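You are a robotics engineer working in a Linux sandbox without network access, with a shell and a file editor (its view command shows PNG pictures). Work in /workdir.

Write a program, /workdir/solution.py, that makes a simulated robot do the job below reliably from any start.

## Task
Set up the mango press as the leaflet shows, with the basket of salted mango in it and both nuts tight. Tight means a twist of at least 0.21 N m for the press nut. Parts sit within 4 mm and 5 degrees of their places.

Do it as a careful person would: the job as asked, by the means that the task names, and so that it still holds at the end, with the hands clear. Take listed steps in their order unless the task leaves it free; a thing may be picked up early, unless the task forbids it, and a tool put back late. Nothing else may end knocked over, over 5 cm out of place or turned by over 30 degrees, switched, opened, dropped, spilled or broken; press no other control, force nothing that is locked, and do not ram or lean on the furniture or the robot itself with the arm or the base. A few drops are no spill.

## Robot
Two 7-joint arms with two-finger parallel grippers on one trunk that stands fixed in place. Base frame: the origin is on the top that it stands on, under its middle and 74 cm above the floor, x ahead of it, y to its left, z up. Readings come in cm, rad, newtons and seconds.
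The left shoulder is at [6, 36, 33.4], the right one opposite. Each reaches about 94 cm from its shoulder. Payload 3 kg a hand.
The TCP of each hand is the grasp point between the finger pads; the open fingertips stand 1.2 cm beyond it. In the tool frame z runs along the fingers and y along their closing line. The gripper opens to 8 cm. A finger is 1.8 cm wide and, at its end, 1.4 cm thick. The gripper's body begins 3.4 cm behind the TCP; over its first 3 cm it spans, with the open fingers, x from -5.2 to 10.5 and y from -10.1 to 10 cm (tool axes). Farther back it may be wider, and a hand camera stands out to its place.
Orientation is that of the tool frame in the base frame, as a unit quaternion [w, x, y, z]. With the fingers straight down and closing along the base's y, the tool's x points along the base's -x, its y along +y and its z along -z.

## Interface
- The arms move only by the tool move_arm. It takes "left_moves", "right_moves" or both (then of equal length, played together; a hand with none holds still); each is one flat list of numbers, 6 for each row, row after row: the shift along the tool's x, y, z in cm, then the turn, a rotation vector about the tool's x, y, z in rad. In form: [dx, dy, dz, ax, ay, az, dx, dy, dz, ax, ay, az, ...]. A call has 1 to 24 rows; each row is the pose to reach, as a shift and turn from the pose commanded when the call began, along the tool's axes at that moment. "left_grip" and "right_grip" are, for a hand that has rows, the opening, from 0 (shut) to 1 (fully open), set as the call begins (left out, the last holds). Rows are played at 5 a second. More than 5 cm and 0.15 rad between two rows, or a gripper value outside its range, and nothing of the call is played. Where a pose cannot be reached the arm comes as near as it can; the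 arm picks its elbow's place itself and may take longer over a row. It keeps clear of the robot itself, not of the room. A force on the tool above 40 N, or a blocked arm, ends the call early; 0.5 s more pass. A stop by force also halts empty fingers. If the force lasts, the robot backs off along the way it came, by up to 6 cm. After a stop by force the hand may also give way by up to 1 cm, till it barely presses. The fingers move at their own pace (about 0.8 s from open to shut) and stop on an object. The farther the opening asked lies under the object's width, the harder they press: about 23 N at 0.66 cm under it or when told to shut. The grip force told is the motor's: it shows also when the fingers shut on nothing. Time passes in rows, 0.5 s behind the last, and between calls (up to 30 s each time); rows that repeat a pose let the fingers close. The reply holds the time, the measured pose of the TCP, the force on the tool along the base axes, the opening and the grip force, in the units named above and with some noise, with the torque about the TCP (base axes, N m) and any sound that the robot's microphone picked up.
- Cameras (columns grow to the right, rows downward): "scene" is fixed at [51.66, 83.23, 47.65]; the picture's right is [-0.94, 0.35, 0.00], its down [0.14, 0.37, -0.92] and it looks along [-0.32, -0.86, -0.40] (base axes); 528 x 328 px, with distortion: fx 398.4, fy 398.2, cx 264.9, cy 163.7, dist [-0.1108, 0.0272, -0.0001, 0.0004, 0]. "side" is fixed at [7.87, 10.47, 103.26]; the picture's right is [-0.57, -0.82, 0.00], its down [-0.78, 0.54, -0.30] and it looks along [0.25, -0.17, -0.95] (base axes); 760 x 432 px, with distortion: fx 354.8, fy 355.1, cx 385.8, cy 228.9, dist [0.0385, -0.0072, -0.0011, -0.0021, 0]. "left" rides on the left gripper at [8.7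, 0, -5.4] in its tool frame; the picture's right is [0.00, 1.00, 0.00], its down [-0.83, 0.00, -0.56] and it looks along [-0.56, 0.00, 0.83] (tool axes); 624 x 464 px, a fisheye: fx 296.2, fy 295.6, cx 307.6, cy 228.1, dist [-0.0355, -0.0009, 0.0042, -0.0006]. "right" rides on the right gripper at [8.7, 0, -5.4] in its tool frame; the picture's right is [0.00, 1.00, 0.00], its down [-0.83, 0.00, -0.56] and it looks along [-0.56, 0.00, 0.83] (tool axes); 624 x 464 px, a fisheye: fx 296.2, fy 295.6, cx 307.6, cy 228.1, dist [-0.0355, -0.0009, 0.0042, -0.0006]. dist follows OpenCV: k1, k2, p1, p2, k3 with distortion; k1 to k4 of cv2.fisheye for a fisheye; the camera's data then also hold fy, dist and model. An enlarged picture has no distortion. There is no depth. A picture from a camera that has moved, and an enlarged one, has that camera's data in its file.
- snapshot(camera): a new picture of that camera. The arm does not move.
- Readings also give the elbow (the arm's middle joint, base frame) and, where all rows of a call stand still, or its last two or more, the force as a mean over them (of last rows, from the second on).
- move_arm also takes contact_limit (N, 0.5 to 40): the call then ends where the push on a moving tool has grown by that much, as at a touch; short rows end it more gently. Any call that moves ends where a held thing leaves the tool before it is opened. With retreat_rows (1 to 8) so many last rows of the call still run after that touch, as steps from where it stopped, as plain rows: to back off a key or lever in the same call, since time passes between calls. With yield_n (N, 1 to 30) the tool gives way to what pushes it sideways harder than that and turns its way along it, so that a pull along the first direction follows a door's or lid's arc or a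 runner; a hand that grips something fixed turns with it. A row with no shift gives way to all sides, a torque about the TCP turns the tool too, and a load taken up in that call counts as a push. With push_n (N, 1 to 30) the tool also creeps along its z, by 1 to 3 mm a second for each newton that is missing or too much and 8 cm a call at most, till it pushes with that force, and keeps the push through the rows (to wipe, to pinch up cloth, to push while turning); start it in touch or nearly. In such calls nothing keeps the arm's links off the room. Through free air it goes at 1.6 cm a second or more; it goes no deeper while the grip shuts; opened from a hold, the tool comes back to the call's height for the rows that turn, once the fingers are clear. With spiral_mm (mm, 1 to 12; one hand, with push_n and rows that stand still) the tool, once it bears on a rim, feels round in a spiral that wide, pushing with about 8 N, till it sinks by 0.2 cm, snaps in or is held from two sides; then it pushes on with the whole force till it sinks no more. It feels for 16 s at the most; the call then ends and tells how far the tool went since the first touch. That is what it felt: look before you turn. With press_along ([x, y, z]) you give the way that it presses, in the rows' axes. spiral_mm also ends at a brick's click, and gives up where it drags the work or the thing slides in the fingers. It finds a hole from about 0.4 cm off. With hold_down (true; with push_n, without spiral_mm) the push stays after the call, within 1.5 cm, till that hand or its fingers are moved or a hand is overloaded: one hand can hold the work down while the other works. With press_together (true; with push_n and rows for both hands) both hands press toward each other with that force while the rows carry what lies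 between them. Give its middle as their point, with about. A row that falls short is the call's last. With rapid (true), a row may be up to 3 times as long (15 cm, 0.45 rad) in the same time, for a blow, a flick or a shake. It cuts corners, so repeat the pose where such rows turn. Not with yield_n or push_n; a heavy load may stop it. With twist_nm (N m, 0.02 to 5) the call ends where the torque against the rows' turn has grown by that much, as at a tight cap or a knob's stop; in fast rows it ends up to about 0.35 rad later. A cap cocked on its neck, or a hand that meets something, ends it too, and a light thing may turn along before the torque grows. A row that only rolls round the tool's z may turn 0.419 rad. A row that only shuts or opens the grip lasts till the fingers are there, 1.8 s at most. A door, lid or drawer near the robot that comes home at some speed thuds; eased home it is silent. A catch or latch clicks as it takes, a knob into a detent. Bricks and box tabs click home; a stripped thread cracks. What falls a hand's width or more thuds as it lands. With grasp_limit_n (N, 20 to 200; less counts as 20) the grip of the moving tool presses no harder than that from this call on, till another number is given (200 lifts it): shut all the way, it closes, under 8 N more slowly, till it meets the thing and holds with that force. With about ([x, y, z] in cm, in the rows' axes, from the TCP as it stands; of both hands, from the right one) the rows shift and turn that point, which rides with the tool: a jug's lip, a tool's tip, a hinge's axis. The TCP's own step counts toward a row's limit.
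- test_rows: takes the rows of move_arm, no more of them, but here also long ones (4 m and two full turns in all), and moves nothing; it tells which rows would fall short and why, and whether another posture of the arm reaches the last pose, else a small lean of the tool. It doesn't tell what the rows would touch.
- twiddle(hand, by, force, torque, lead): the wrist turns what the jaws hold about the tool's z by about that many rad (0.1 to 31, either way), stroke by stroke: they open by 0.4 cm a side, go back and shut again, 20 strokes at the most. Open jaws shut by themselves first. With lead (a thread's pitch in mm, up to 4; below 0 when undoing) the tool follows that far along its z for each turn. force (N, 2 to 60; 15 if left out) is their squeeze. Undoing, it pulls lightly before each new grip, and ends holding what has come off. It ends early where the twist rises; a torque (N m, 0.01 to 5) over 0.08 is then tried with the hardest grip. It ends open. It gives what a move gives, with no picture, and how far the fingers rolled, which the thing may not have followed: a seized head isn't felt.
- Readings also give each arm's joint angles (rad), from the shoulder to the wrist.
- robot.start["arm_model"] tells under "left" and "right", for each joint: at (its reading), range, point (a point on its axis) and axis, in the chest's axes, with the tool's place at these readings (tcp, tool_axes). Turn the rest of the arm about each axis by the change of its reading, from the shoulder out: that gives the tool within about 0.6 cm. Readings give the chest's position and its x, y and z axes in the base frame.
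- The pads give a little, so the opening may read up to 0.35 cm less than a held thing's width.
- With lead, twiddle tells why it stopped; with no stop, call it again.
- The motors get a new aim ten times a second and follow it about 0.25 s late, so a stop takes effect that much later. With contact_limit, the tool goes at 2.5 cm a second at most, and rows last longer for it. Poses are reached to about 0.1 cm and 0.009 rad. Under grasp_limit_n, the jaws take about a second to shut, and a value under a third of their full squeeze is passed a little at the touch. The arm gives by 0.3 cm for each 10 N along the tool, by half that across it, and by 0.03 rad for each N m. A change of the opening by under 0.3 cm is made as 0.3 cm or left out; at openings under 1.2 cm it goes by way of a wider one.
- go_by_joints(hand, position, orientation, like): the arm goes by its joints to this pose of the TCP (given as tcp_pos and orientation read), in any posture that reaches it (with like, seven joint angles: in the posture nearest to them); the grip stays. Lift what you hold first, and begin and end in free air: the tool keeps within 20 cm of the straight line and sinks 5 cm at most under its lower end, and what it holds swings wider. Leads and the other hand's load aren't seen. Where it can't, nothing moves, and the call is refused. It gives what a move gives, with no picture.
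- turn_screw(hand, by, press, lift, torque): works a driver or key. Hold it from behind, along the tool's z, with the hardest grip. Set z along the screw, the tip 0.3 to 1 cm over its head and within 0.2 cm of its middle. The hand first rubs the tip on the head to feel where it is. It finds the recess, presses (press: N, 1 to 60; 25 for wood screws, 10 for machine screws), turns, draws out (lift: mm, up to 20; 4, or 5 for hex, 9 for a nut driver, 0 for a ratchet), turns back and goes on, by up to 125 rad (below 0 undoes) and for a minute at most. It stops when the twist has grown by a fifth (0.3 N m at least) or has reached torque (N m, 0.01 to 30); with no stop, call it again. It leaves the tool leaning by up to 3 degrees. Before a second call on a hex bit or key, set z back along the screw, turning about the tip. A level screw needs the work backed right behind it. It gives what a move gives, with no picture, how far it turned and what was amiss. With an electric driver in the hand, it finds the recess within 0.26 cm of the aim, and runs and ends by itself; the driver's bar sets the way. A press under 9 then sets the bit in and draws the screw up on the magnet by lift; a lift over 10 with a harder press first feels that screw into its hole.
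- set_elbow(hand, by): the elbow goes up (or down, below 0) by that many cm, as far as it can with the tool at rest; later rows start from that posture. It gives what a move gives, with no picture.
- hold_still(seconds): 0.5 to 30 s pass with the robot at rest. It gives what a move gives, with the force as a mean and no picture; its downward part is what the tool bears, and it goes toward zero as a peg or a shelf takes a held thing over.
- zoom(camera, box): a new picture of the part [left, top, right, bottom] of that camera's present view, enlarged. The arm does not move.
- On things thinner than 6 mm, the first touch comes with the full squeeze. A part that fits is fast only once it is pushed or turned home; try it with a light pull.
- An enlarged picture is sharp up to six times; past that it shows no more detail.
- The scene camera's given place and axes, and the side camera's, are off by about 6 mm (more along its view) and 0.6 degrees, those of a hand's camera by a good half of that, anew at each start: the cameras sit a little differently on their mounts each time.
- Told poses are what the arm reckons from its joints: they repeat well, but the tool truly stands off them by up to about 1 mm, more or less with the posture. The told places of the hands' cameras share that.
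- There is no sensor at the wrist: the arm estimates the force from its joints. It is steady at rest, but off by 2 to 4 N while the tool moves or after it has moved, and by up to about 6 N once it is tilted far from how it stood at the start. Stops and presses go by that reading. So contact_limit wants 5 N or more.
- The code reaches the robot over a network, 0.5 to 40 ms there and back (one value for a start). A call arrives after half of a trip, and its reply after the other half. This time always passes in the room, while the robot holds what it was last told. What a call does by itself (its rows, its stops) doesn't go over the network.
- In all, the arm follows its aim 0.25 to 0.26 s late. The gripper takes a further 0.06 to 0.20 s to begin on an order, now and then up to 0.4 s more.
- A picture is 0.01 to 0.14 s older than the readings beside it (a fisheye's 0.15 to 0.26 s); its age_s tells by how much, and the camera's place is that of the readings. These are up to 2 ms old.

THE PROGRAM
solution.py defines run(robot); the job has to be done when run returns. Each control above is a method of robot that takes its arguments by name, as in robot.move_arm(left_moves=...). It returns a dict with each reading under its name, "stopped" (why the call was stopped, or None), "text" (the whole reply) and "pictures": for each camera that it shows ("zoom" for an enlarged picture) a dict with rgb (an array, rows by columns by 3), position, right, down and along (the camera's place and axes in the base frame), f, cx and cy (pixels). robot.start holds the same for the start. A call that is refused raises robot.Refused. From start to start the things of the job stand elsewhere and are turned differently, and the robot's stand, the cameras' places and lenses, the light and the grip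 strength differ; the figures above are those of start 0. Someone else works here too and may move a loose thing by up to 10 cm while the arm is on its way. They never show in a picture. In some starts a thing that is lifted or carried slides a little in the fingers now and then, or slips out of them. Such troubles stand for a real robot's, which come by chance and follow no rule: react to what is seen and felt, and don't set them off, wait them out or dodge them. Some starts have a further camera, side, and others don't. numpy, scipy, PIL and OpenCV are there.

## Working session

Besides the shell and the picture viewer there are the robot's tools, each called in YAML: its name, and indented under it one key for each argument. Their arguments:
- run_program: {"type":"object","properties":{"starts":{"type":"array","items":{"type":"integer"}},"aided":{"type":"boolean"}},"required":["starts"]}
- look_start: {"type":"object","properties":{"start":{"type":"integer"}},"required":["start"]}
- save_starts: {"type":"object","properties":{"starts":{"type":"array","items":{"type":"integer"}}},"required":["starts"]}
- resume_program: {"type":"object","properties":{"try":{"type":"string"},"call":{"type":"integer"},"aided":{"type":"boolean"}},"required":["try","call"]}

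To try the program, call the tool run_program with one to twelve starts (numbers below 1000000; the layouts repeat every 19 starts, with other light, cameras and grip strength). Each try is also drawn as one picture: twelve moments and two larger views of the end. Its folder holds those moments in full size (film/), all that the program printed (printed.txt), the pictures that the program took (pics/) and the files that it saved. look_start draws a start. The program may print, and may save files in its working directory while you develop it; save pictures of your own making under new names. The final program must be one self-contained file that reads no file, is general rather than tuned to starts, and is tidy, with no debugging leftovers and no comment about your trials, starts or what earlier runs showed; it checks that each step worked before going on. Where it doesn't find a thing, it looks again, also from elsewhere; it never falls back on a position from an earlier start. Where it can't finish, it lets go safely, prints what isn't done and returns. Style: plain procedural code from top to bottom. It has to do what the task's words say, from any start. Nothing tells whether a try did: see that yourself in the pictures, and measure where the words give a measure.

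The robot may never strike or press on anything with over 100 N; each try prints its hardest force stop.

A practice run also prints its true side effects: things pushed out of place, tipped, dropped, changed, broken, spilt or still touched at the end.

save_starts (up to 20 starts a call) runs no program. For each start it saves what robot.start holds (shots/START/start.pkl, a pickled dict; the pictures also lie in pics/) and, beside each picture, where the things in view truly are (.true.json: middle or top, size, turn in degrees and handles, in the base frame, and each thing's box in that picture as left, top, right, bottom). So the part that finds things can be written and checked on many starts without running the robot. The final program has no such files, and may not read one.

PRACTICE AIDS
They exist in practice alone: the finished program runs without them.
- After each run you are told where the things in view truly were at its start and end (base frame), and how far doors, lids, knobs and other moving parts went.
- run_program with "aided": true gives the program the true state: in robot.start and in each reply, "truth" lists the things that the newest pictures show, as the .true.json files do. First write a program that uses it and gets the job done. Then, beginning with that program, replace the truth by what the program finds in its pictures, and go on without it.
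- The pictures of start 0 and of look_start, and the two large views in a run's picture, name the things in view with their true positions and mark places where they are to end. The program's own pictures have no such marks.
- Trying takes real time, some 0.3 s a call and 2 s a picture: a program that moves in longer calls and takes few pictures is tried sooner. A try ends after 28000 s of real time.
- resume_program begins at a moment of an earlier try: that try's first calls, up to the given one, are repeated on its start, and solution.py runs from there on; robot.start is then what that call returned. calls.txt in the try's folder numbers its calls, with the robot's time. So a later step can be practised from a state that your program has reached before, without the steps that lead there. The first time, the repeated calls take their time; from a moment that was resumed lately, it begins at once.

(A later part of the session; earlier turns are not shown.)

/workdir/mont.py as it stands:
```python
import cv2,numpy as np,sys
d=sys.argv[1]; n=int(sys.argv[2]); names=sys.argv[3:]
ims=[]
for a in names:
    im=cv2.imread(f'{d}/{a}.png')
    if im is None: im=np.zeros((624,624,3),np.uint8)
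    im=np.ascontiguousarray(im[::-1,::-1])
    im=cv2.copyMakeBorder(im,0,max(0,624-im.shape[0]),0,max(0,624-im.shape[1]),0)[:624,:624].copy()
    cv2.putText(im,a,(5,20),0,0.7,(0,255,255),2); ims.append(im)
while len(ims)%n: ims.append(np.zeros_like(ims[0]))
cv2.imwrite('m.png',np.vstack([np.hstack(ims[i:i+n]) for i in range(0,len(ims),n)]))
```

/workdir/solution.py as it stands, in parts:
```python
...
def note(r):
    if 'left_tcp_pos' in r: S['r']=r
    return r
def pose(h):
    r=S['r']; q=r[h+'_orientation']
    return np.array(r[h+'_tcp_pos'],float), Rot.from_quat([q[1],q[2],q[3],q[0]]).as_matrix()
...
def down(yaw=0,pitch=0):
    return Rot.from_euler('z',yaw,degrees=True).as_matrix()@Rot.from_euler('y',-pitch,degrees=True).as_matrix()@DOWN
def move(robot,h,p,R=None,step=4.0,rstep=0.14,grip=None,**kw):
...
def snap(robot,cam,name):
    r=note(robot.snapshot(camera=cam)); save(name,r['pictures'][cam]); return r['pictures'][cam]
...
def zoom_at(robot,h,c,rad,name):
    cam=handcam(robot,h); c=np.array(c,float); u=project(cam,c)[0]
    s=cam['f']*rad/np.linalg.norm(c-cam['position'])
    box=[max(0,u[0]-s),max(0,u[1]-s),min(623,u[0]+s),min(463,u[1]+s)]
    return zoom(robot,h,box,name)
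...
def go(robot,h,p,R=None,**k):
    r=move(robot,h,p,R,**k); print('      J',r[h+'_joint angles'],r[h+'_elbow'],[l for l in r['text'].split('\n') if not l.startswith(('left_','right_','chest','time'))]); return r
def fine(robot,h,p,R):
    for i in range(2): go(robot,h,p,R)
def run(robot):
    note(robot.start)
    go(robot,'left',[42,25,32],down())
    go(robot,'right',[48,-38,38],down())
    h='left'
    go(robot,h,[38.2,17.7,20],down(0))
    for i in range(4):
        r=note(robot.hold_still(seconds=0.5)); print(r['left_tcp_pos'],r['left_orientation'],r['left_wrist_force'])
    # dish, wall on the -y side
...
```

View /workdir/m.png

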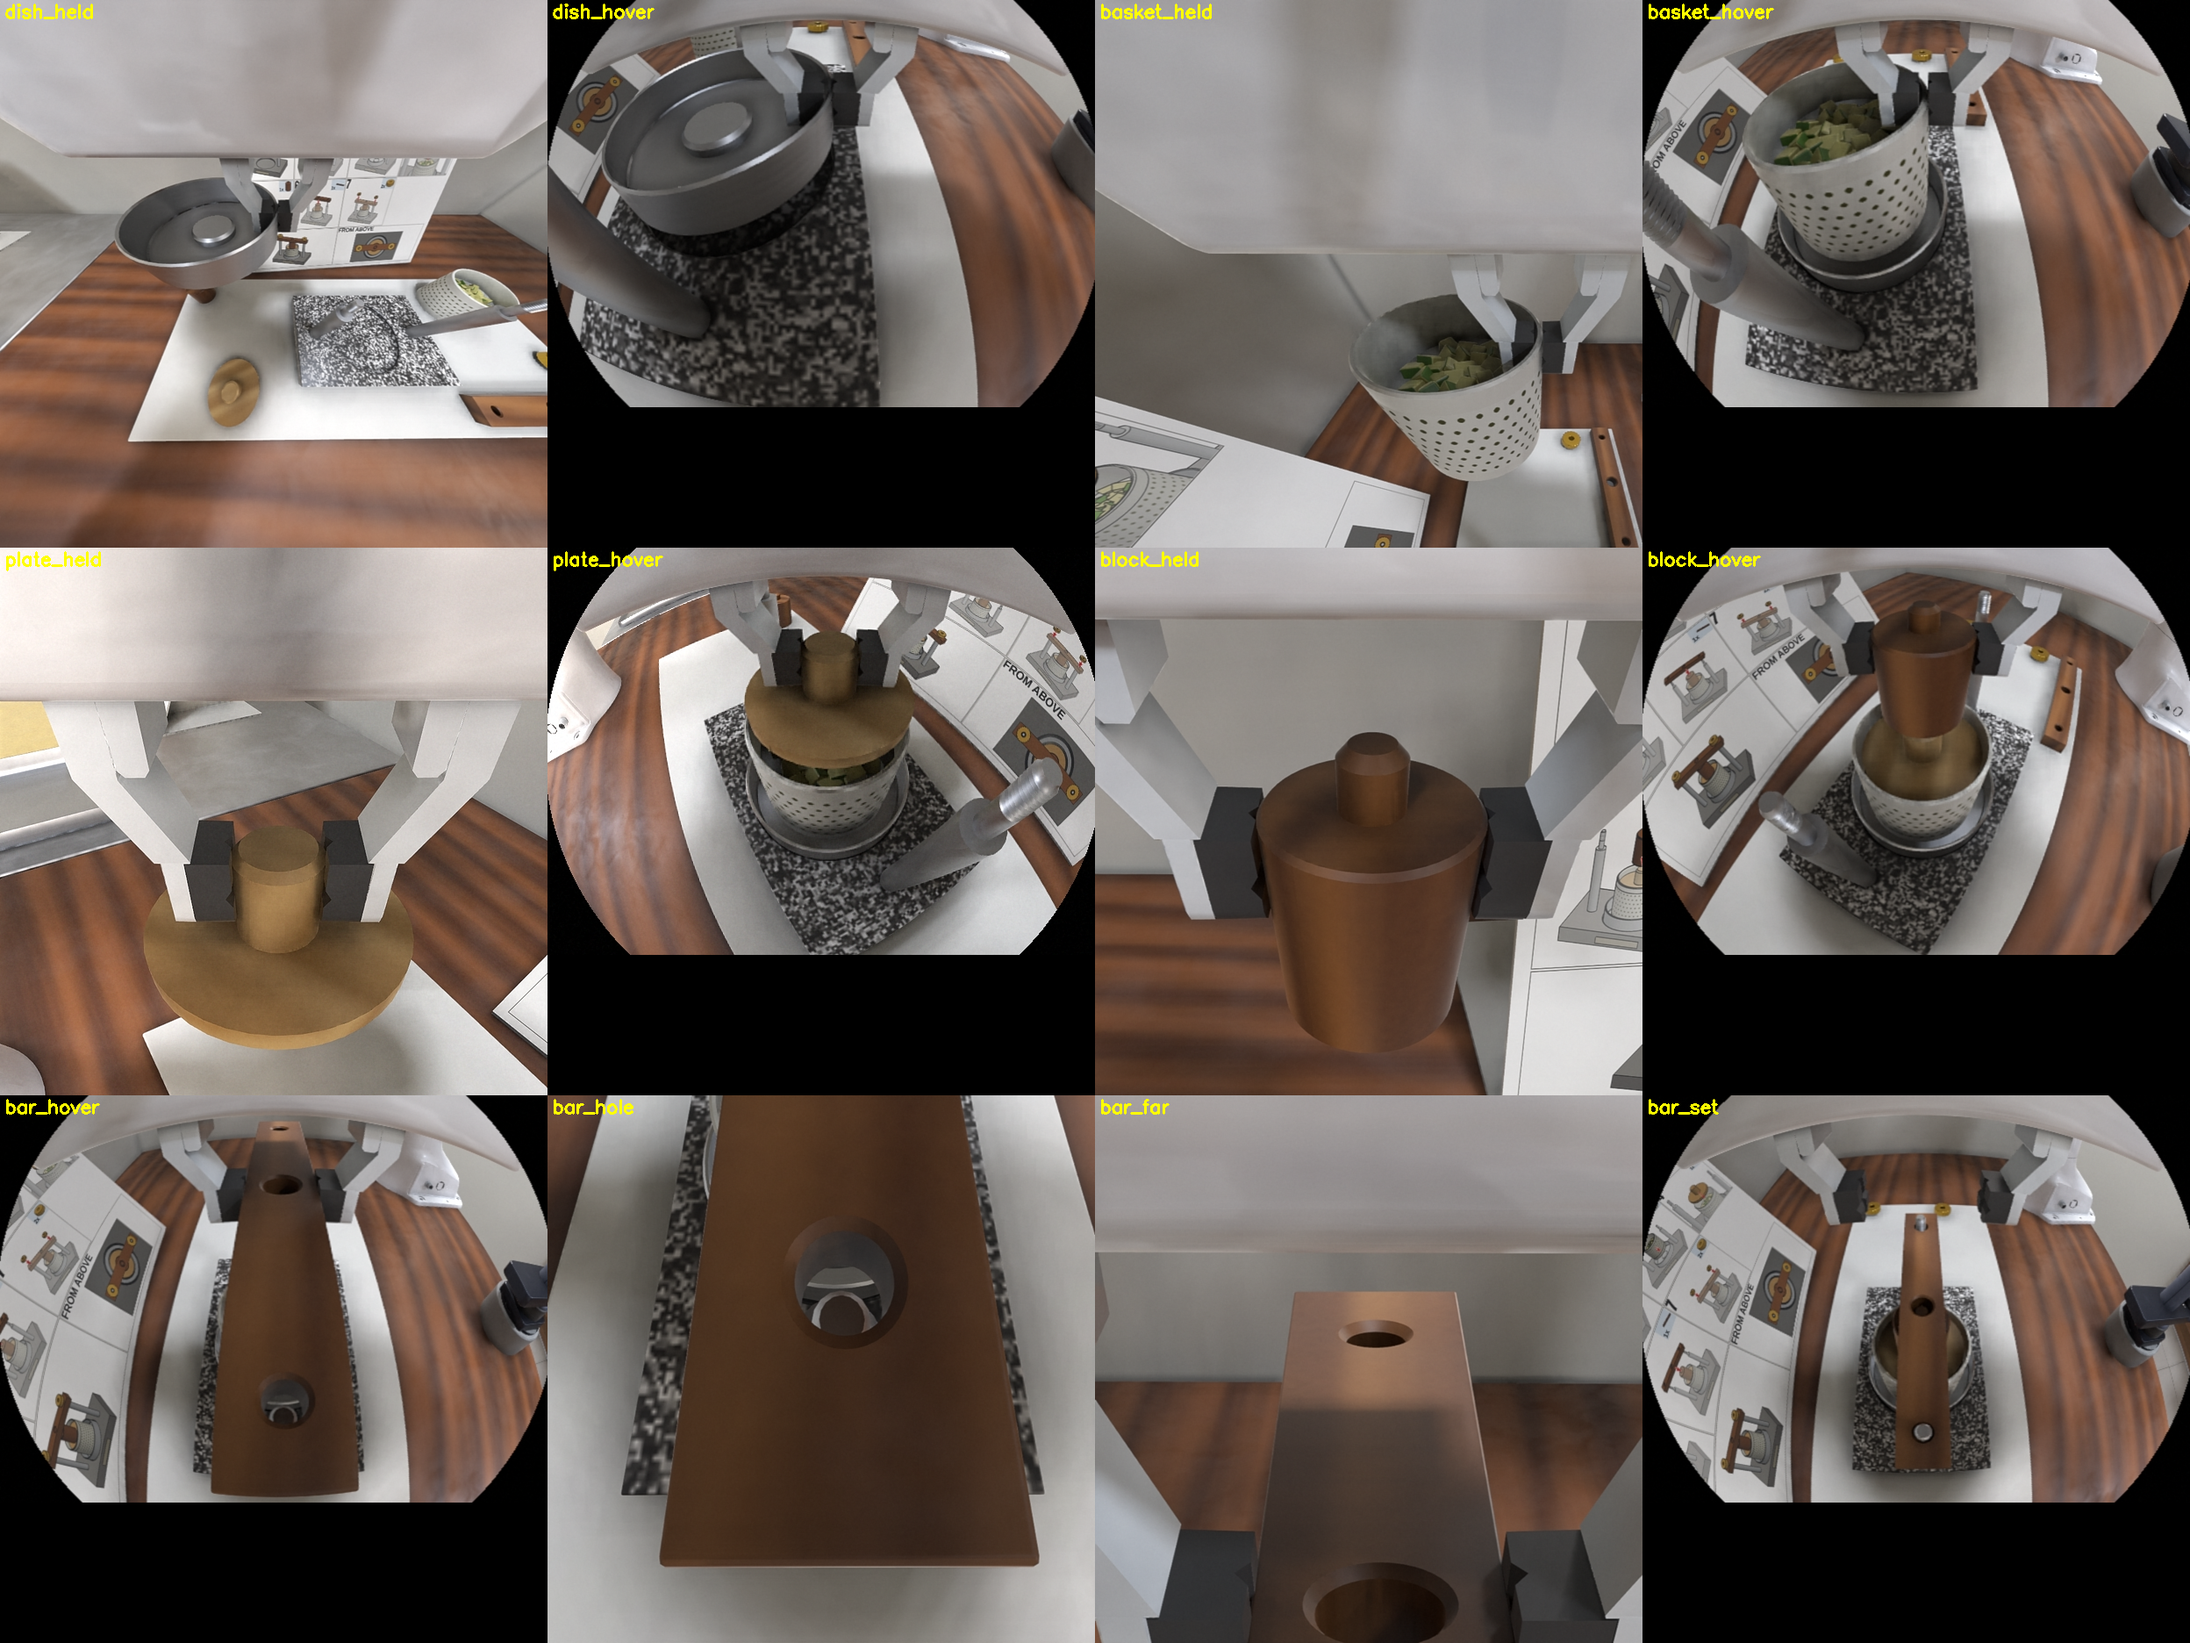

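```bash
cd /workdir; cp solution.py explore5.py
python3 - <<'E'
s=open('explore5.py').read()
s=s[:s.index('def run(robot)')]+'''
def show(r): print('   ',r['left_tcp_pos'],r['left_orientation'],r['left_opening'],r['left_wrist_force'],r['left_wrist_torque'],r['time_s'],[l for l in r['text'].split('\\n') if not l.startswith(('left_','right_','chest','time'))], [k for k in r if not k.startswith(('left_','right_','chest','time'))])
def nuts(robot):
    r=robot.snapshot(camera='side')
    print([(t['centre'],t['yaw'],t['tilt']) for t in r['truth'] if 'nut' in t['name']])
def run(robot):
    note(robot.hold_still(seconds=0.5))
    h='left'
    R=down(-60)
    for n,(p,y,tq) in enumerate((([28.8,-26.6],11.1,0.3),([41.6,-27.4],-4.5,0.45))):
        go(robot,h,p+[20],R,grip=0.6)
        fine(robot,h,p+[5],R)
        go(robot,h,p+[2.15],R,contact_limit=8)
        snap(robot,h,f'nut_pre{n}')
        go(robot,h,p+[2.15],R,grip=0)
        go(robot,h,p+[21],R)
        snap(robot,h,f'nut_held{n}')
        go(robot,h,[33,y,21],R)
        fine(robot,h,[33,y,19],R)
        snap(robot,h,f'nut_hover{n}')
        zoom_at(robot,h,[33,y,17.6],2.5,f'nut_hoverz{n}')
        go(robot,h,[33,y,17],R,contact_limit=6,step=0.2)
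        nuts(robot)
        for k in range(5):
            r=note(robot.twiddle(hand=h,by=6.3 if k==0 else 31,lead=1.25,torque=tq)); show(r); nuts(robot)
            zoom_at(robot,h,[33,y,16.5],2.5,f'nut_tw{n}{k}')
            if 'twist' in r['text'] or r['stopped']: break
        p1,R1=pose(h)
        go(robot,h,p1+[0,0,6],R1,grip=0.6)
        go(robot,h,p1+[0,0,6],R)
    snap(robot,h,'end')
'''
open('solution.py','w').write(s)
E
```

```text
(no output)
```

resume_program:
  try: "005_start0"
  call: 98
  aided: true

```text
start 0: the program ran to its end; ended at 314 s after 51 calls; force stops 0; side effects: none; picture: runs/006_start0/film.png
truly, at the start (base frame, cm): brine dish middle [38.2, 22.8, 2.1], turned -90.0 degrees; mango basket middle [38.8, -16.2, 4.3], turned -90.0 degrees; pressing plate middle [26.0, 23.5, 2.3], turned 113.0 degrees; pressure block middle [41.0, 32.1, 3.5], turned -174.0 degrees; press bar middle [23.8, -18.9, 1.6], turned -90.0 degrees; press nut middle [28.8, -26.6, 1.5], turned 44.0 degrees; press nut middle [41.6, -27.4, 1.5], turned -121.0 degrees; mango press leaflet middle [58.2, 4.0, 13.3], turned -86.0 degrees; press bed middle [33.0, 3.3, 8.6], turned -90.0 degrees
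truly, at the end (base frame, cm): brine dish middle [32.9, 3.3, 4.2], turned 180.0 degrees; mango basket middle [32.9, 3.4, 6.8], turned -93.0 degrees; pressing plate middle [32.9, 3.3, 10.0], turned 113.0 degrees; pressure block middle [32.9, 3.3, 12.0], turned 126.0 degrees; press bar middle [32.9, 3.3, 14.6], turned -90.0 degrees; press nut middle [32.9, 11.2, 16.1], turned 34.0 degrees; press nut middle [41.6, -27.4, 1.5], turned -121.0 degrees; press bed middle [32.9, 3.4, 8.6], turned -90.0 degrees; press work board middle [33.0, 3.3, 0.4], turned -90.0 degrees; mango press leaflet middle [58.2, 4.0, 13.3], turned -86.0 degrees
.3 cm and 0.0 rad)', "left joints allow a turn about the tool's z of: [4.014, -2.094]", 'stopped in row 5 (left hand): the held thing left the tool; the commanded pose is now the measured one']
left -> [33.  -4.5 21. ] got [33.05, -4.45, 20.91] None F [0.1, 0.0, 0.1] T [-0.05, -0.07, 0.02] o 0.0 18.2 pics []
      J [0.524, 0.0, 0.457, 2.421, 0.005, 0.719, -0.072] [10.61, 29.11, 65.0] ["left joints allow a turn about the tool's z of: [3.491, -2.094]"]
left -> [33.  -4.5 19. ] got [32.94, -4.51, 19.08] None F [-0.4, 0.3, 2.4] T [-0.1, -0.1, 0.06] o 0.0 18.0 pics []
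      J [0.525, 0.044, 0.456, 2.429, -0.024, 0.674, -0.047] [11.81, 28.49, 64.71] ["left joints allow a turn about the tool's z of: [3.491, -2.094]"]
left -> [33.  -4.5 19. ] got [33.04, -4.54, 18.96] None F [-1.4, 0.1, 1.9] T [-0.11, -0.17, 0.03] o 0.0 18.3 pics []
      J [0.527, 0.047, 0.456, 2.429, -0.047, 0.668, -0.028] [11.81, 28.41, 64.61] ["left joints allow a turn about the tool's z of: [3.491, -2.094]"]
left -> [33.  -4.5 17. ] got [33.06, -4.52, 17.71] stopped in row 9 (left hand): the force on the tool changed by as much as was asked; the commanded pose now lies on the row's line, as far along as the tool got F [1.8, 0.0, -0.2] T [-0.15, 0.09, 0.04] o 0.0 18.1 pics []
      J [0.525, 0.077, 0.452, 2.433, -0.058, 0.641, -0.024] [12.68, 27.9, 64.31] ["left joints allow a turn about the tool's z of: [3.665, -2.094]", "stopped in row 9 (left hand): the force on the tool changed by as much as was asked; the commanded pose now lies on the row's line, as far along as the tool got"]
[([32.9, 11.2, 16.1], 34.0, 0), ([41.6, -27.4, 1.5], -121.0, 0)]
    [33.06, -4.52, 17.71] [-0.001, 0.501, 0.866, 0.001] 0.0 [1.6, -0.1, 0.2] [-0.14, 0.11, 0.04] 312.5 ['fingers rolled: 0.0', 'strokes: 0', 'stopped: the jaws are shut, and hold nothing'] ['stopped', 'text', 'fingers rolled', 'strokes', 'truth', 'pictures']
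[([32.9, 11.2, 16.1], 34.0, 0), ([41.6, -27.4, 1.5], -121.0, 0)]
left -> [33.06 -4.52 23.71] got [32.98, -4.49, 23.66] None F [-0.4, -0.1, -1.5] T [-0.08, -0.15, 0.0] o 4.76 0.1 pics []
      J [0.522, -0.058, 0.459, 2.398, 0.035, 0.794, -0.093] [9.01, 30.0, 65.4] ["left joints allow a turn about the tool's z of: [3.491, -2.094]"]
left -> [33.06 -4.52 23.71] got [33.09, -4.52, 23.82] None F [-0.6, -0.4, -2.9] T [-0.04, -0.1, -0.05] o 4.76 0.0 pics []
      J [0.522, -0.056, 0.459, 2.393, 0.033, 0.799, -0.093] [9.1, 29.99, 65.41] ["left joints allow a turn about the tool's z of: [3.491, -2.094]"]
```

```bash
cd /workdir; grep -v '^      J' runs/006_start0/printed.txt | sed 's/the force on the tool changed.*tool got/TOUCH/; s/pics \[\]//' | cut -c1-420 | head -36 | tail -32; grep '^      J' runs/006_start0/printed.txt | sed -n 12,19p | cut -c1-330; cat runs/006_start0/calls.txt | sed -n 108,122p | tr '\n' ';'; python3 mont.py runs/006_start0 4 nut_held0 nut_hoverz0 nut_tw00 nut_tw02
```

```text
left -> [ 28.8  -26.6    2.15] got [28.77, -26.57, 2.13] None F [1.1, -0.4, 0.2] T [0.0, 0.0, 0.06] o 2.88 22.6 
left -> [ 28.8 -26.6  21. ] got [28.76, -26.65, 20.99] None F [-0.7, -0.3, -2.3] T [-0.11, -0.09, -0.12] o 2.88 23.3 
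left -> [33.  11.1 21. ] got [32.86, 11.22, 21.03] None F [-0.3, -1.7, -2.2] T [0.15, 0.04, 0.06] o 2.88 23.3 
left -> [33.  11.1 19. ] got [33.08, 11.06, 18.99] None F [0.3, 1.1, -0.6] T [-0.17, 0.12, 0.01] o 2.88 22.4 
left -> [33.  11.1 19. ] got [33.0, 11.08, 18.97] None F [0.5, 1.7, -0.6] T [-0.26, 0.14, 0.0] o 2.88 22.9 
left -> [33.  11.1 17. ] got [32.94, 11.13, 17.5] stopped in row 9 (left hand): TOUCH F [0.1, 0.3, 0.5] T [-0.16, 0.09, 0.05] o 2.88 22.8 
[([33.0, 11.1, 16.8], 45.0, 0), ([41.6, -27.4, 1.5], -121.0, 0)]
    [32.97, 11.08, 17.34] [-0.001, 0.864, -0.503, 0.002] 4.49 [0.4, -0.1, -1.6] [-0.17, 0.1, -0.06] 149.3 ['fingers rolled: 6.283', 'strokes: 3'] ['stopped', 'text', 'fingers rolled', 'strokes', 'truth', 'pictures']
[([33.0, 11.1, 16.7], 44.0, 0), ([41.6, -27.4, 1.5], -121.0, 0)]
    [32.98, 11.08, 16.98] [-0.006, 0.861, -0.508, -0.003] 4.49 [-0.5, 2.0, 0.3] [-0.25, -0.08, -0.01] 210.8 ['fingers rolled: 15.708', 'strokes: 6'] ['stopped', 'text', 'fingers rolled', 'strokes', 'truth', 'pictures']
[([33.0, 11.1, 16.4], -136.0, 0), ([41.6, -27.4, 1.5], -121.0, 0)]
    [32.98, 10.97, 16.73] [-0.002, 0.858, -0.513, 0.003] 4.49 [-0.8, -0.3, -1.4] [-0.07, -0.14, 0.01] 272.2 ['fingers rolled: 15.708', 'strokes: 6'] ['stopped', 'text', 'fingers rolled', 'strokes', 'truth', 'pictures']
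[([32.9, 11.1, 16.1], 43.0, 0), ([41.6, -27.4, 1.5], -121.0, 0)]
    [32.95, 10.94, 16.71] [-0.002, 0.602, 0.798, 0.002] 4.51 [1.0, -0.2, -0.4] [-0.12, 0.05, -0.06] 293.1 ['fingers rolled: 0.035', 'strokes: 2', 'stopped: the twist at the wrist rose to the torque asked for'] ['stopped', 'text', 'fingers rolled', 'strokes', 'truth', 'pictures']
[([32.9, 11.2, 16.1], 34.0, 0), ([41.6, -27.4, 1.5], -121.0, 0)]
left -> [32.95 10.94 22.71] got [32.94, 10.99, 22.74] None F [0.7, 0.9, -2.7] T [-0.18, 0.03, -0.03] o 4.81 0.1 
left -> [32.95 10.94 22.71] got [33.01, 10.89, 22.73] None F [-1.1, 1.4, -1.0] T [-0.27, -0.24, -0.01] o 4.81 0.0 
left -> [ 41.6 -27.4  20. ] got [41.54, -27.38, 20.06] None F [-1.8, 0.2, -2.4] T [-0.17, -0.17, 0.05] o 4.81 0.1 
left -> [ 41.6 -27.4   5. ] got [41.62, -27.47, 5.04] None F [-0.3, -0.7, -1.4] T [-0.07, -0.16, 0.0] o 4.81 0.1 
left -> [ 41.6 -27.4   5. ] got [41.63, -27.44, 5.04] None F [-0.6, -0.6, -1.4] T [-0.08, -0.16, -0.01] o 4.81 0.2 
left -> [ 41.6  -27.4    2.15] got [41.61, -27.4, 2.11] None F [-0.4, -0.6, 1.8] T [-0.1, -0.12, 0.11] o 4.81 0.0 
left -> [ 41.6  -27.4    2.15] got [41.61, -27.4, 2.12] None F [-0.8, -0.5, 1.7] T [-0.14, -0.12, 0.09] o 2.97 23.9 
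left -> [ 41.6 -27.4  21. ] got [41.66, -27.33, 17.75] stopped in row 5 (left hand): the held thing left the tool; the commanded pose is now the measured one F [-1.1, 0.5, -2.4] T [-0.2, -0.28, -0.2] o 0.0 18.0 
left -> [33.  -4.5 21. ] got [33.05, -4.45, 20.91] None F [0.1, 0.0, 0.1] T [-0.05, -0.07, 0.02] o 0.0 18.2 
left -> [33.  -4.5 19. ] got [32.94, -4.51, 19.08] None F [-0.4, 0.3, 2.4] T [-0.1, -0.1, 0.06] o 0.0 18.0 
left -> [33.  -4.5 19. ] got [33.04, -4.54, 18.96] None F [-1.4, 0.1, 1.9] T [-0.11, -0.17, 0.03] o 0.0 18.3 
left -> [33.  -4.5 17. ] got [33.06, -4.52, 17.71] stopped in row 9 (left hand): TOUCH F [1.8, 0.0, -0.2] T [-0.15, 0.09, 0.04] o 0.0 18.1 
[([32.9, 11.2, 16.1], 34.0, 0), ([41.6, -27.4, 1.5], -121.0, 0)]
    [33.06, -4.52, 17.71] [-0.001, 0.501, 0.866, 0.001] 0.0 [1.6, -0.1, 0.2] [-0.14, 0.11, 0.04] 312.5 ['fingers rolled: 0.0', 'strokes: 0', 'stopped: the jaws are shut, and hold nothing'] ['stopped', 'text', 'fingers rolled', 'strokes', 'truth', 'pictures']
[([32.9, 11.2, 16.1], 34.0, 0), ([41.6, -27.4, 1.5], -121.0, 0)]
left -> [33.06 -4.52 23.71] got [32.98, -4.49, 23.66] None F [-0.4, -0.1, -1.5] T [-0.08, -0.15, 0.0] o 4.76 0.1 
left -> [33.06 -4.52 23.71] got [33.09, -4.52, 23.82] None F [-0.6, -0.4, -2.9] T [-0.04, -0.1, -0.05] o 4.76 0.0 
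      J [0.494, -0.396, 0.272, 2.768, 0.148, 0.766, -0.41] [0.69, 36.28, 65.59] ["left joints allow a turn about the tool's z of: [4.189, -3.142]"]
      J [0.78, 0.726, 0.379, 1.391, -0.283, 1.08, 0.159] [22.82, 15.11, 51.99] ["left joints allow a turn about the tool's z of: [4.014, -2.094]"]
      J [0.82, 0.956, 0.314, 1.386, -0.344, 0.848, 0.188] [24.89, 12.1, 45.2] ["left joints allow a turn about the tool's z of: [4.014, -2.269]"]
      J [0.819, 0.956, 0.314, 1.388, -0.344, 0.848, 0.187] [24.89, 12.1, 45.2] ["left joints allow a turn about the tool's z of: [4.014, -2.269]"]
      J [0.829, 1.014, 0.3, 1.363, -0.353, 0.815, 0.19] [25.1, 11.51, 43.4] ["left joints allow a turn about the tool's z of: [4.014, -2.269]"]
      J [0.829, 1.014, 0.3, 1.363, -0.353, 0.815, 0.19] [25.1, 11.51, 43.4] ["left joints allow a turn about the tool's z of: [4.014, -2.269]"]
      J [0.785, 0.75, 0.363, 1.408, -0.281, 1.033, 0.155] [23.1, 14.69, 51.31] ['left hand out of reach, approached as far as the arm can: row 5 (row 5: the arm would meet the other arm; short by 1.3 cm and 0.0 rad)', "left joints allow a turn about the tool's z of: [4.014, -2.094]", 'stopped in row 5 (left hand): the held thing
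      J [0.524, 0.0, 0.457, 2.421, 0.005, 0.719, -0.072] [10.61, 29.11, 65.0] ["left joints allow a turn about the tool's z of: [3.491, -2.094]"]
108 126.2 s move_arm;109 126.9 s move_arm;110 127.6 s move_arm;111 127.7 s snapshot;112 127.7 s zoom;113 130.1 s move_arm;114 130.2 s snapshot;115 149.3 s twiddle;116 149.3 s snapshot;117 149.3 s zoom;118 210.8 s twiddle;119 210.8 s snapshot;120 210.8 s zoom;121 272.2 s twiddle;122 272.2 s snapshot;
```

View /workdir/m.png

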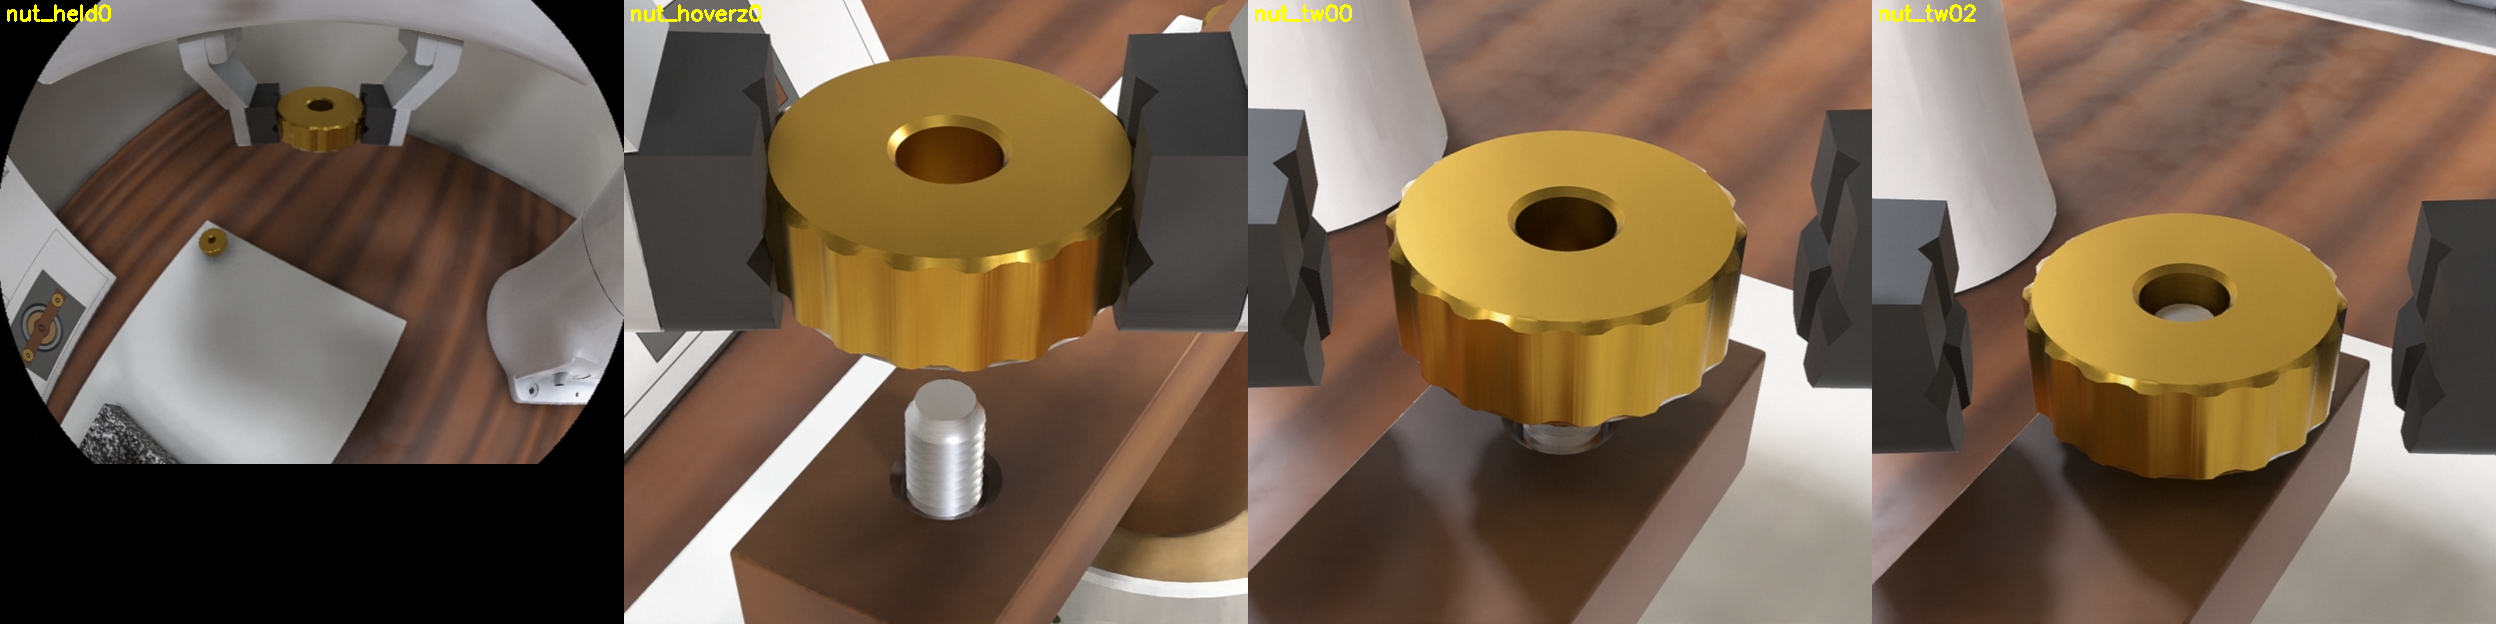

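```bash
cd /workdir
python3 - <<'E'
s=open('solution.py').read()
s=s[:s.index('def run(robot)')]+'''
def run(robot):
    note(robot.hold_still(seconds=0.5))
    h='left'
    p,R=pose(h)
    move(robot,h,[32.95,11.1,16.72],R@Rot.from_rotvec([0,0,-0.5]).as_matrix())
    move(robot,h,[32.95,11.1,16.72],grip=0)
    R0=pose(h)[1]
    for i in range(34):
        r=note(robot.move_arm(left_moves=[0,0,0,0,0,0.02]*1+[0,0,0,0,0,0.04]*4))
        a=Rot.from_matrix(R0.T@pose(h)[1]).as_rotvec()[2]
        t=''
        if i%4==3: t=[(t['centre'],t['yaw']) for t in robot.snapshot(camera='side')['truth'] if ('nut' in t['name'] and t['centre'][2]>10) or 'bed' in t['name']]
        print(i,round(a,3),r['left_wrist_torque'],r['left_wrist_force'],r['left_opening'],r['stopped'],[k for k in r if 'sound' in k or 'micro' in k],t)
'''
open('solution.py','w').write(s)
E
```

```text
(no output)
```

resume_program:
  try: "006_start0"
  call: 123
  aided: true

```text
start 0: the program ran to its end; ended at 328 s after 45 calls; force stops 0; side effects: press nut0 is still touched; picture: runs/007_start0/film.png
truly, at the start (base frame, cm): brine dish middle [38.2, 22.8, 2.1], turned -90.0 degrees; mango basket middle [38.8, -16.2, 4.3], turned -90.0 degrees; pressing plate middle [26.0, 23.5, 2.3], turned 113.0 degrees; pressure block middle [41.0, 32.1, 3.5], turned -174.0 degrees; press bar middle [23.8, -18.9, 1.6], turned -90.0 degrees; press nut middle [28.8, -26.6, 1.5], turned 44.0 degrees; press nut middle [41.6, -27.4, 1.5], turned -121.0 degrees; mango press leaflet middle [58.2, 4.0, 13.3], turned -86.0 degrees; press bed middle [33.0, 3.3, 8.6], turned -90.0 degrees
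truly, at the end (base frame, cm): brine dish middle [32.8, 3.3, 4.2], turned 180.0 degrees; mango basket middle [32.9, 3.4, 6.8], turned -93.0 degrees; pressing plate middle [32.9, 3.3, 10.0], turned 113.0 degrees; pressure block middle [32.9, 3.3, 12.0], turned 126.0 degrees; press bar middle [32.9, 3.4, 14.6], turned -90.0 degrees; press nut middle [32.9, 11.2, 16.1], turned 32.0 degrees; press nut middle [41.6, -27.4, 1.5], turned -121.0 degrees; press bed middle [32.9, 3.4, 8.6], turned -90.0 degrees; press work board middle [33.0, 3.3, 0.4], turned -90.0 degrees; mango press leaflet middle [58.2, 4.0, 13.3], turned -86.0 degrees

0 0.042 [-0.32, 0.19, 0.03] [2.8, -1.5, -3.5] 2.88 None [] 
1 0.078 [-0.07, -0.13, 0.18] [2.8, -2.4, -3.5] 2.88 None [] 
2 0.112 [-0.13, -0.02, 0.25] [4.1, -2.1, -1.6] 2.88 None [] 
3 0.154 [-0.16, -0.04, 0.24] [0.6, -0.2, -1.0] 2.88 None [] [([32.9, 11.1, 16.1], 35.0), ([32.9, 3.3, 8.6], -90.0)]
4 0.195 [-0.17, -0.08, 0.25] [0.3, -0.5, -1.2] 2.9 None [] 
5 0.236 [-0.36, 0.03, 0.06] [-0.1, -0.2, -1.1] 2.92 None [] 
6 0.274 [-0.28, 0.1, 0.01] [-0.4, -0.1, -0.1] 2.92 None [] 
7 0.317 [-0.19, 0.05, 0.11] [0.1, -0.1, -1.6] 2.94 None [] [([32.9, 11.1, 16.1], 34.0), ([32.9, 3.3, 8.6], -90.0)]
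8 0.362 [-0.18, 0.04, 0.11] [-0.4, 0.2, -0.4] 2.97 None [] 
9 0.402 [-0.16, -0.06, 0.15] [-0.6, 0.2, -1.1] 2.97 None [] 
10 0.436 [-0.3, 0.33, -0.02] [0.7, 0.3, -1.2] 2.97 None [] 
11 0.485 [-0.22, 0.15, 0.09] [0.2, 0.4, -1.1] 2.94 None [] [([32.9, 11.1, 16.1], 34.0), ([32.9, 3.3, 8.6], -90.0)]
12 0.524 [-0.32, 0.13, -0.07] [0.2, 1.6, -2.1] 2.92 None [] 
13 0.56 [-0.19, 0.15, -0.08] [1.0, 0.1, -2.0] 2.92 None [] 
14 0.604 [0.09, -0.04, -0.09] [0.6, -1.3, -2.5] 2.9 None [] 
15 0.64 [-0.15, 0.21, 0.0] [0.9, -1.0, -1.9] 2.88 None [] [([32.9, 11.1, 16.1], 34.0), ([32.9, 3.3, 8.6], -90.0)]
16 0.676 [0.07, 0.13, 0.24] [1.2, -1.5, -1.9] 2.88 None [] 
17 0.714 [-0.13, 0.17, 0.34] [1.7, -0.1, -1.0] 2.88 None [] 
18 0.756 [-0.22, 0.12, 0.21] [0.6, 0.6, -0.8] 2.92 None [] 
19 0.795 [-0.06, -0.09, 0.19] [-0.4, 0.3, 0.6] 2.92 None [] [([32.9, 11.1, 16.1], 33.0), ([32.9, 3.3, 8.6], -90.0)]
20 0.838 [-0.05, -0.02, 0.26] [0.1, -0.2, 1.3] 2.94 None [] 
21 0.879 [-0.2, 0.05, 0.23] [0.0, 0.3, 0.6] 2.94 None [] 
22 0.914 [-0.06, -0.01, 0.22] [1.0, -0.2, -0.2] 2.94 None [] 
23 0.961 [-0.16, -0.06, 0.19] [0.1, 0.2, -0.8] 2.97 None [] [([32.9, 11.2, 16.1], 33.0), ([32.9, 3.4, 8.6], -90.0)]
24 0.996 [-0.1, 0.02, 0.22] [0.2, 0.0, -0.6] 2.94 None [] 
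25 1.043 [-0.21, 0.05, 0.07] [0.2, 2.2, -0.9] 2.94 None [] 
26 1.081 [-0.21, -0.08, 0.06] [0.1, 0.9, -1.3] 2.92 None [] 
27 1.121 [-0.11, -0.15, -0.01] [0.8, 1.4, -1.2] 2.92 None [] [([32.9, 11.2, 16.1], 33.0), ([32.9, 3.4, 8.6], -90.0)]
28 1.168 [-0.16, -0.13, -0.01] [0.2, 0.8, -0.8] 2.9 None [] 
29 1.198 [-0.14, 0.12, 0.03] [-0.1, 0.7, -0.7] 2.88 None [] 
30 1.233 [-0.12, -0.16, 0.14] [-1.8, -0.3, -0.8] 2.88 None [] 
31 1.272 [-0.09, -0.09, 0.19] [-0.6, 0.8, -0.6] 2.9 None [] [([32.9, 11.2, 16.1], 33.0), ([32.9, 3.4, 8.6], -90.0)]
32 1.314 [0.07, 0.04, 0.13] [-0.3, 3.2, 1.3] 2.92 None [] 
33 1.356 [0.03, -0.21, 0.18] [-2.0, -1.3, -2.3] 2.92 None []
```

```bash
cd /workdir; cut -c1-200 runs/007_start0/printed.txt
```

```text
left -> [32.95 11.1  16.72] got [33.02, 11.1, 16.71] None F [1.4, -0.1, -2.1] T [-0.25, 0.2, 0.04] o 4.49 0.2 pics []
left -> [32.95 11.1  16.72] got [32.97, 11.1, 16.71] None F [2.9, -2.3, -1.6] T [-0.32, 0.26, -0.06] o 2.88 22.7 pics []
0 0.042 [-0.32, 0.19, 0.03] [2.8, -1.5, -3.5] 2.88 None [] 
1 0.078 [-0.07, -0.13, 0.18] [2.8, -2.4, -3.5] 2.88 None [] 
2 0.112 [-0.13, -0.02, 0.25] [4.1, -2.1, -1.6] 2.88 None [] 
3 0.154 [-0.16, -0.04, 0.24] [0.6, -0.2, -1.0] 2.88 None [] [([32.9, 11.1, 16.1], 35.0), ([32.9, 3.3, 8.6], -90.0)]
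4 0.195 [-0.17, -0.08, 0.25] [0.3, -0.5, -1.2] 2.9 None [] 
5 0.236 [-0.36, 0.03, 0.06] [-0.1, -0.2, -1.1] 2.92 None [] 
6 0.274 [-0.28, 0.1, 0.01] [-0.4, -0.1, -0.1] 2.92 None [] 
7 0.317 [-0.19, 0.05, 0.11] [0.1, -0.1, -1.6] 2.94 None [] [([32.9, 11.1, 16.1], 34.0), ([32.9, 3.3, 8.6], -90.0)]
8 0.362 [-0.18, 0.04, 0.11] [-0.4, 0.2, -0.4] 2.97 None [] 
9 0.402 [-0.16, -0.06, 0.15] [-0.6, 0.2, -1.1] 2.97 None [] 
10 0.436 [-0.3, 0.33, -0.02] [0.7, 0.3, -1.2] 2.97 None [] 
11 0.485 [-0.22, 0.15, 0.09] [0.2, 0.4, -1.1] 2.94 None [] [([32.9, 11.1, 16.1], 34.0), ([32.9, 3.3, 8.6], -90.0)]
12 0.524 [-0.32, 0.13, -0.07] [0.2, 1.6, -2.1] 2.92 None [] 
13 0.56 [-0.19, 0.15, -0.08] [1.0, 0.1, -2.0] 2.92 None [] 
14 0.604 [0.09, -0.04, -0.09] [0.6, -1.3, -2.5] 2.9 None [] 
15 0.64 [-0.15, 0.21, 0.0] [0.9, -1.0, -1.9] 2.88 None [] [([32.9, 11.1, 16.1], 34.0), ([32.9, 3.3, 8.6], -90.0)]
16 0.676 [0.07, 0.13, 0.24] [1.2, -1.5, -1.9] 2.88 None [] 
17 0.714 [-0.13, 0.17, 0.34] [1.7, -0.1, -1.0] 2.88 None [] 
18 0.756 [-0.22, 0.12, 0.21] [0.6, 0.6, -0.8] 2.92 None [] 
19 0.795 [-0.06, -0.09, 0.19] [-0.4, 0.3, 0.6] 2.92 None [] [([32.9, 11.1, 16.1], 33.0), ([32.9, 3.3, 8.6], -90.0)]
20 0.838 [-0.05, -0.02, 0.26] [0.1, -0.2, 1.3] 2.94 None [] 
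21 0.879 [-0.2, 0.05, 0.23] [0.0, 0.3, 0.6] 2.94 None [] 
22 0.914 [-0.06, -0.01, 0.22] [1.0, -0.2, -0.2] 2.94 None [] 
23 0.961 [-0.16, -0.06, 0.19] [0.1, 0.2, -0.8] 2.97 None [] [([32.9, 11.2, 16.1], 33.0), ([32.9, 3.4, 8.6], -90.0)]
24 0.996 [-0.1, 0.02, 0.22] [0.2, 0.0, -0.6] 2.94 None [] 
25 1.043 [-0.21, 0.05, 0.07] [0.2, 2.2, -0.9] 2.94 None [] 
26 1.081 [-0.21, -0.08, 0.06] [0.1, 0.9, -1.3] 2.92 None [] 
27 1.121 [-0.11, -0.15, -0.01] [0.8, 1.4, -1.2] 2.92 None [] [([32.9, 11.2, 16.1], 33.0), ([32.9, 3.4, 8.6], -90.0)]
28 1.168 [-0.16, -0.13, -0.01] [0.2, 0.8, -0.8] 2.9 None [] 
29 1.198 [-0.14, 0.12, 0.03] [-0.1, 0.7, -0.7] 2.88 None [] 
30 1.233 [-0.12, -0.16, 0.14] [-1.8, -0.3, -0.8] 2.88 None [] 
31 1.272 [-0.09, -0.09, 0.19] [-0.6, 0.8, -0.6] 2.9 None [] [([32.9, 11.2, 16.1], 33.0), ([32.9, 3.4, 8.6], -90.0)]
32 1.314 [0.07, 0.04, 0.13] [-0.3, 3.2, 1.3] 2.92 None [] 
33 1.356 [0.03, -0.21, 0.18] [-2.0, -1.3, -2.3] 2.92 None [] 
```

```bash
cd /workdir
python3 - <<'E'
s=open('solution.py').read()
s=s[:s.index('def run(robot)')]+'''
def nutyaw(robot): return [(t['centre'],t['yaw']) for t in robot.snapshot(camera='side')['truth'] if ('nut' in t['name'] and t['centre'][2]>10) or 'bed' in t['name']]
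def run(robot):
    note(robot.hold_still(seconds=0.5))
    h='left'
    p,R=pose(h)
    Rs=R@Rot.from_rotvec([0,0,-0.5]).as_matrix()
    for tw,st in ((0.1,.02),(0.15,.02),(0.2,.02),(0.25,.02),(0.3,.02),(0.35,.02),(0.4,.02),(0.35,.08),(0.4,.08),(0.5,.08),(0.6,.08),(0.6,.2)):
        move(robot,h,[32.95,11.1,16.72],Rs@Rot.from_rotvec([0,0,-0.2]).as_matrix())
        move(robot,h,[32.95,11.1,16.72],Rs)
        r=move(robot,h,[32.95,11.1,16.72],grip=0)
        R0=pose(h)[1]; t0=r['left_wrist_torque'][2]
        rows=[]
        for i in range(1,25 if st<.1 else 12): rows+=[0,0,0,0,0,st*i]
        r=note(robot.move_arm(left_moves=rows,twist_nm=tw))
        a=Rot.from_matrix(R0.T@pose(h)[1]).as_rotvec()[2]
        print('##',tw,st,'turned',round(a,3),t0,r['left_wrist_torque'],r['left_wrist_force'],r['left_opening'],r['stopped'],[k for k in r if 'sound' in k or 'micro' in k],nutyaw(robot))
        move(robot,h,pose(h)[0],grip=0.56)
    r=note(robot.twiddle(hand=h,by=3,lead=1.25,torque=0.5,force=60)); print('##',r['stopped'],r['fingers rolled'],r['strokes'],nutyaw(robot))
'''
open('solution.py','w').write(s)
E
```

```text
(no output)
```

resume_program:
  try: "006_start0"
  call: 123
  aided: true

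```text
start 0: the program ran to its end; ended at 394 s after 75 calls; force stops 0; side effects: none; picture: runs/008_start0/film.png
truly, at the start (base frame, cm): brine dish middle [38.2, 22.8, 2.1], turned -90.0 degrees; mango basket middle [38.8, -16.2, 4.3], turned -90.0 degrees; pressing plate middle [26.0, 23.5, 2.3], turned 113.0 degrees; pressure block middle [41.0, 32.1, 3.5], turned -174.0 degrees; press bar middle [23.8, -18.9, 1.6], turned -90.0 degrees; press nut middle [28.8, -26.6, 1.5], turned 44.0 degrees; press nut middle [41.6, -27.4, 1.5], turned -121.0 degrees; mango press leaflet middle [58.2, 4.0, 13.3], turned -86.0 degrees; press bed middle [33.0, 3.3, 8.6], turned -90.0 degrees
truly, at the end (base frame, cm): brine dish middle [32.9, 3.4, 4.2], turned 180.0 degrees; mango basket middle [32.9, 3.5, 6.8], turned -93.0 degrees; pressing plate middle [32.9, 3.4, 10.0], turned 113.0 degrees; pressure block middle [32.9, 3.4, 12.0], turned 126.0 degrees; press bar middle [32.9, 3.4, 14.6], turned -90.0 degrees; press nut middle [32.9, 11.2, 16.1], turned 31.0 degrees; press nut middle [41.6, -27.4, 1.5], turned -121.0 degrees; press bed middle [32.9, 3.4, 8.6], turned -90.0 degrees; press work board middle [33.0, 3.3, 0.4], turned -90.0 degrees; mango press leaflet middle [58.2, 4.0, 13.3], turned -86.0 degrees
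, 11.06, 16.74] None F [-0.7, 1.4, -0.2] T [-0.3, -0.16, -0.05] o 4.51 0.0 pics []
left -> [32.95 11.1  16.72] got [32.96, 11.1, 16.75] None F [-0.9, 0.7, 0.3] T [-0.27, -0.15, -0.06] o 2.94 23.0 pics []
## 0.4 0.08 turned 0.222 -0.06 [-0.06, -0.05, 0.21] [-0.6, -1.0, -1.3] 2.92 stopped in row 5 (left hand): the torque grew by the amount asked; the commanded pose is now the measured one [] [([32.9, 11.2, 16.1], 33.0), ([32.9, 3.4, 8.6], -90.0)]
left -> [32.96 11.09 16.75] got [32.96, 11.09, 16.75] None F [-0.5, -0.3, -1.4] T [-0.04, -0.08, 0.11] o 4.51 0.0 pics []
left -> [32.95 11.1  16.72] got [32.94, 11.07, 16.73] None F [-1.0, 1.2, -1.1] T [-0.24, -0.09, 0.03] o 4.51 0.0 pics []
left -> [32.95 11.1  16.72] got [32.98, 11.17, 16.72] None F [0.3, -0.5, -2.1] T [-0.17, 0.05, 0.07] o 4.51 0.0 pics []
left -> [32.95 11.1  16.72] got [32.96, 11.12, 16.72] None F [0.4, 1.1, -1.3] T [-0.01, -0.06, 0.08] o 2.94 22.9 pics []
## 0.5 0.08 turned 1.606 0.08 [-0.17, 0.15, -0.04] [2.1, 9.8, 2.9] 2.92 None [] [([32.9, 11.2, 16.1], 33.0), ([32.9, 3.4, 8.6], -90.0)]
left -> [32.87 11.11 16.68] got [32.86, 11.09, 16.65] None F [-0.2, 1.5, -1.5] T [-0.31, 0.0, 0.08] o 4.53 0.0 pics []
left -> [32.95 11.1  16.72] got [32.96, 10.95, 16.82] None F [-0.7, -0.3, -1.3] T [-0.12, -0.07, 0.03] o 4.53 0.0 pics []
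left -> [32.95 11.1  16.72] got [32.83, 11.09, 16.71] None F [-0.4, -0.2, 0.5] T [-0.16, -0.09, 0.01] o 4.53 0.1 pics []
left -> [32.95 11.1  16.72] got [32.97, 11.11, 16.73] None F [-2.2, -1.9, 0.7] T [-0.28, -0.16, -0.03] o 2.94 22.3 pics []
## 0.6 0.08 turned 1.604 -0.03 [-0.36, 0.11, 0.0] [0.8, 9.4, 0.0] 2.92 None [] [([32.9, 11.2, 16.1], 32.0), ([32.9, 3.4, 8.6], -90.0)]
left -> [32.94 11.24 16.71] got [32.94, 11.24, 16.71] None F [0.2, 2.6, -1.4] T [-0.45, -0.02, 0.04] o 4.53 0.0 pics []
left -> [32.95 11.1  16.72] got [32.89, 10.92, 16.75] None F [-0.8, 0.2, -2.0] T [-0.05, -0.12, 0.01] o 4.53 0.1 pics []
left -> [32.95 11.1  16.72] got [33.0, 11.12, 16.74] None F [-2.3, 1.6, -1.9] T [-0.31, -0.31, 0.04] o 4.53 0.0 pics []
left -> [32.95 11.1  16.72] got [33.0, 11.1, 16.74] None F [-1.8, 5.9, -0.7] T [-0.44, -0.24, 0.06] o 2.94 23.3 pics []
## 0.6 0.2 turned 1.612 0.06 [-0.07, -0.07, 0.12] [-2.0, 4.8, -0.3] 2.92 None [] [([32.9, 11.2, 16.1], 32.0), ([32.9, 3.4, 8.6], -90.0)]
left -> [32.9  11.12 16.72] got [32.89, 11.12, 16.72] None F [0.3, -0.4, -1.1] T [-0.07, -0.09, 0.11] o 4.53 0.2 pics []
## None 3.002 3 [([32.9, 11.2, 16.1], 31.0), ([32.9, 3.4, 8.6], -90.0)]
```

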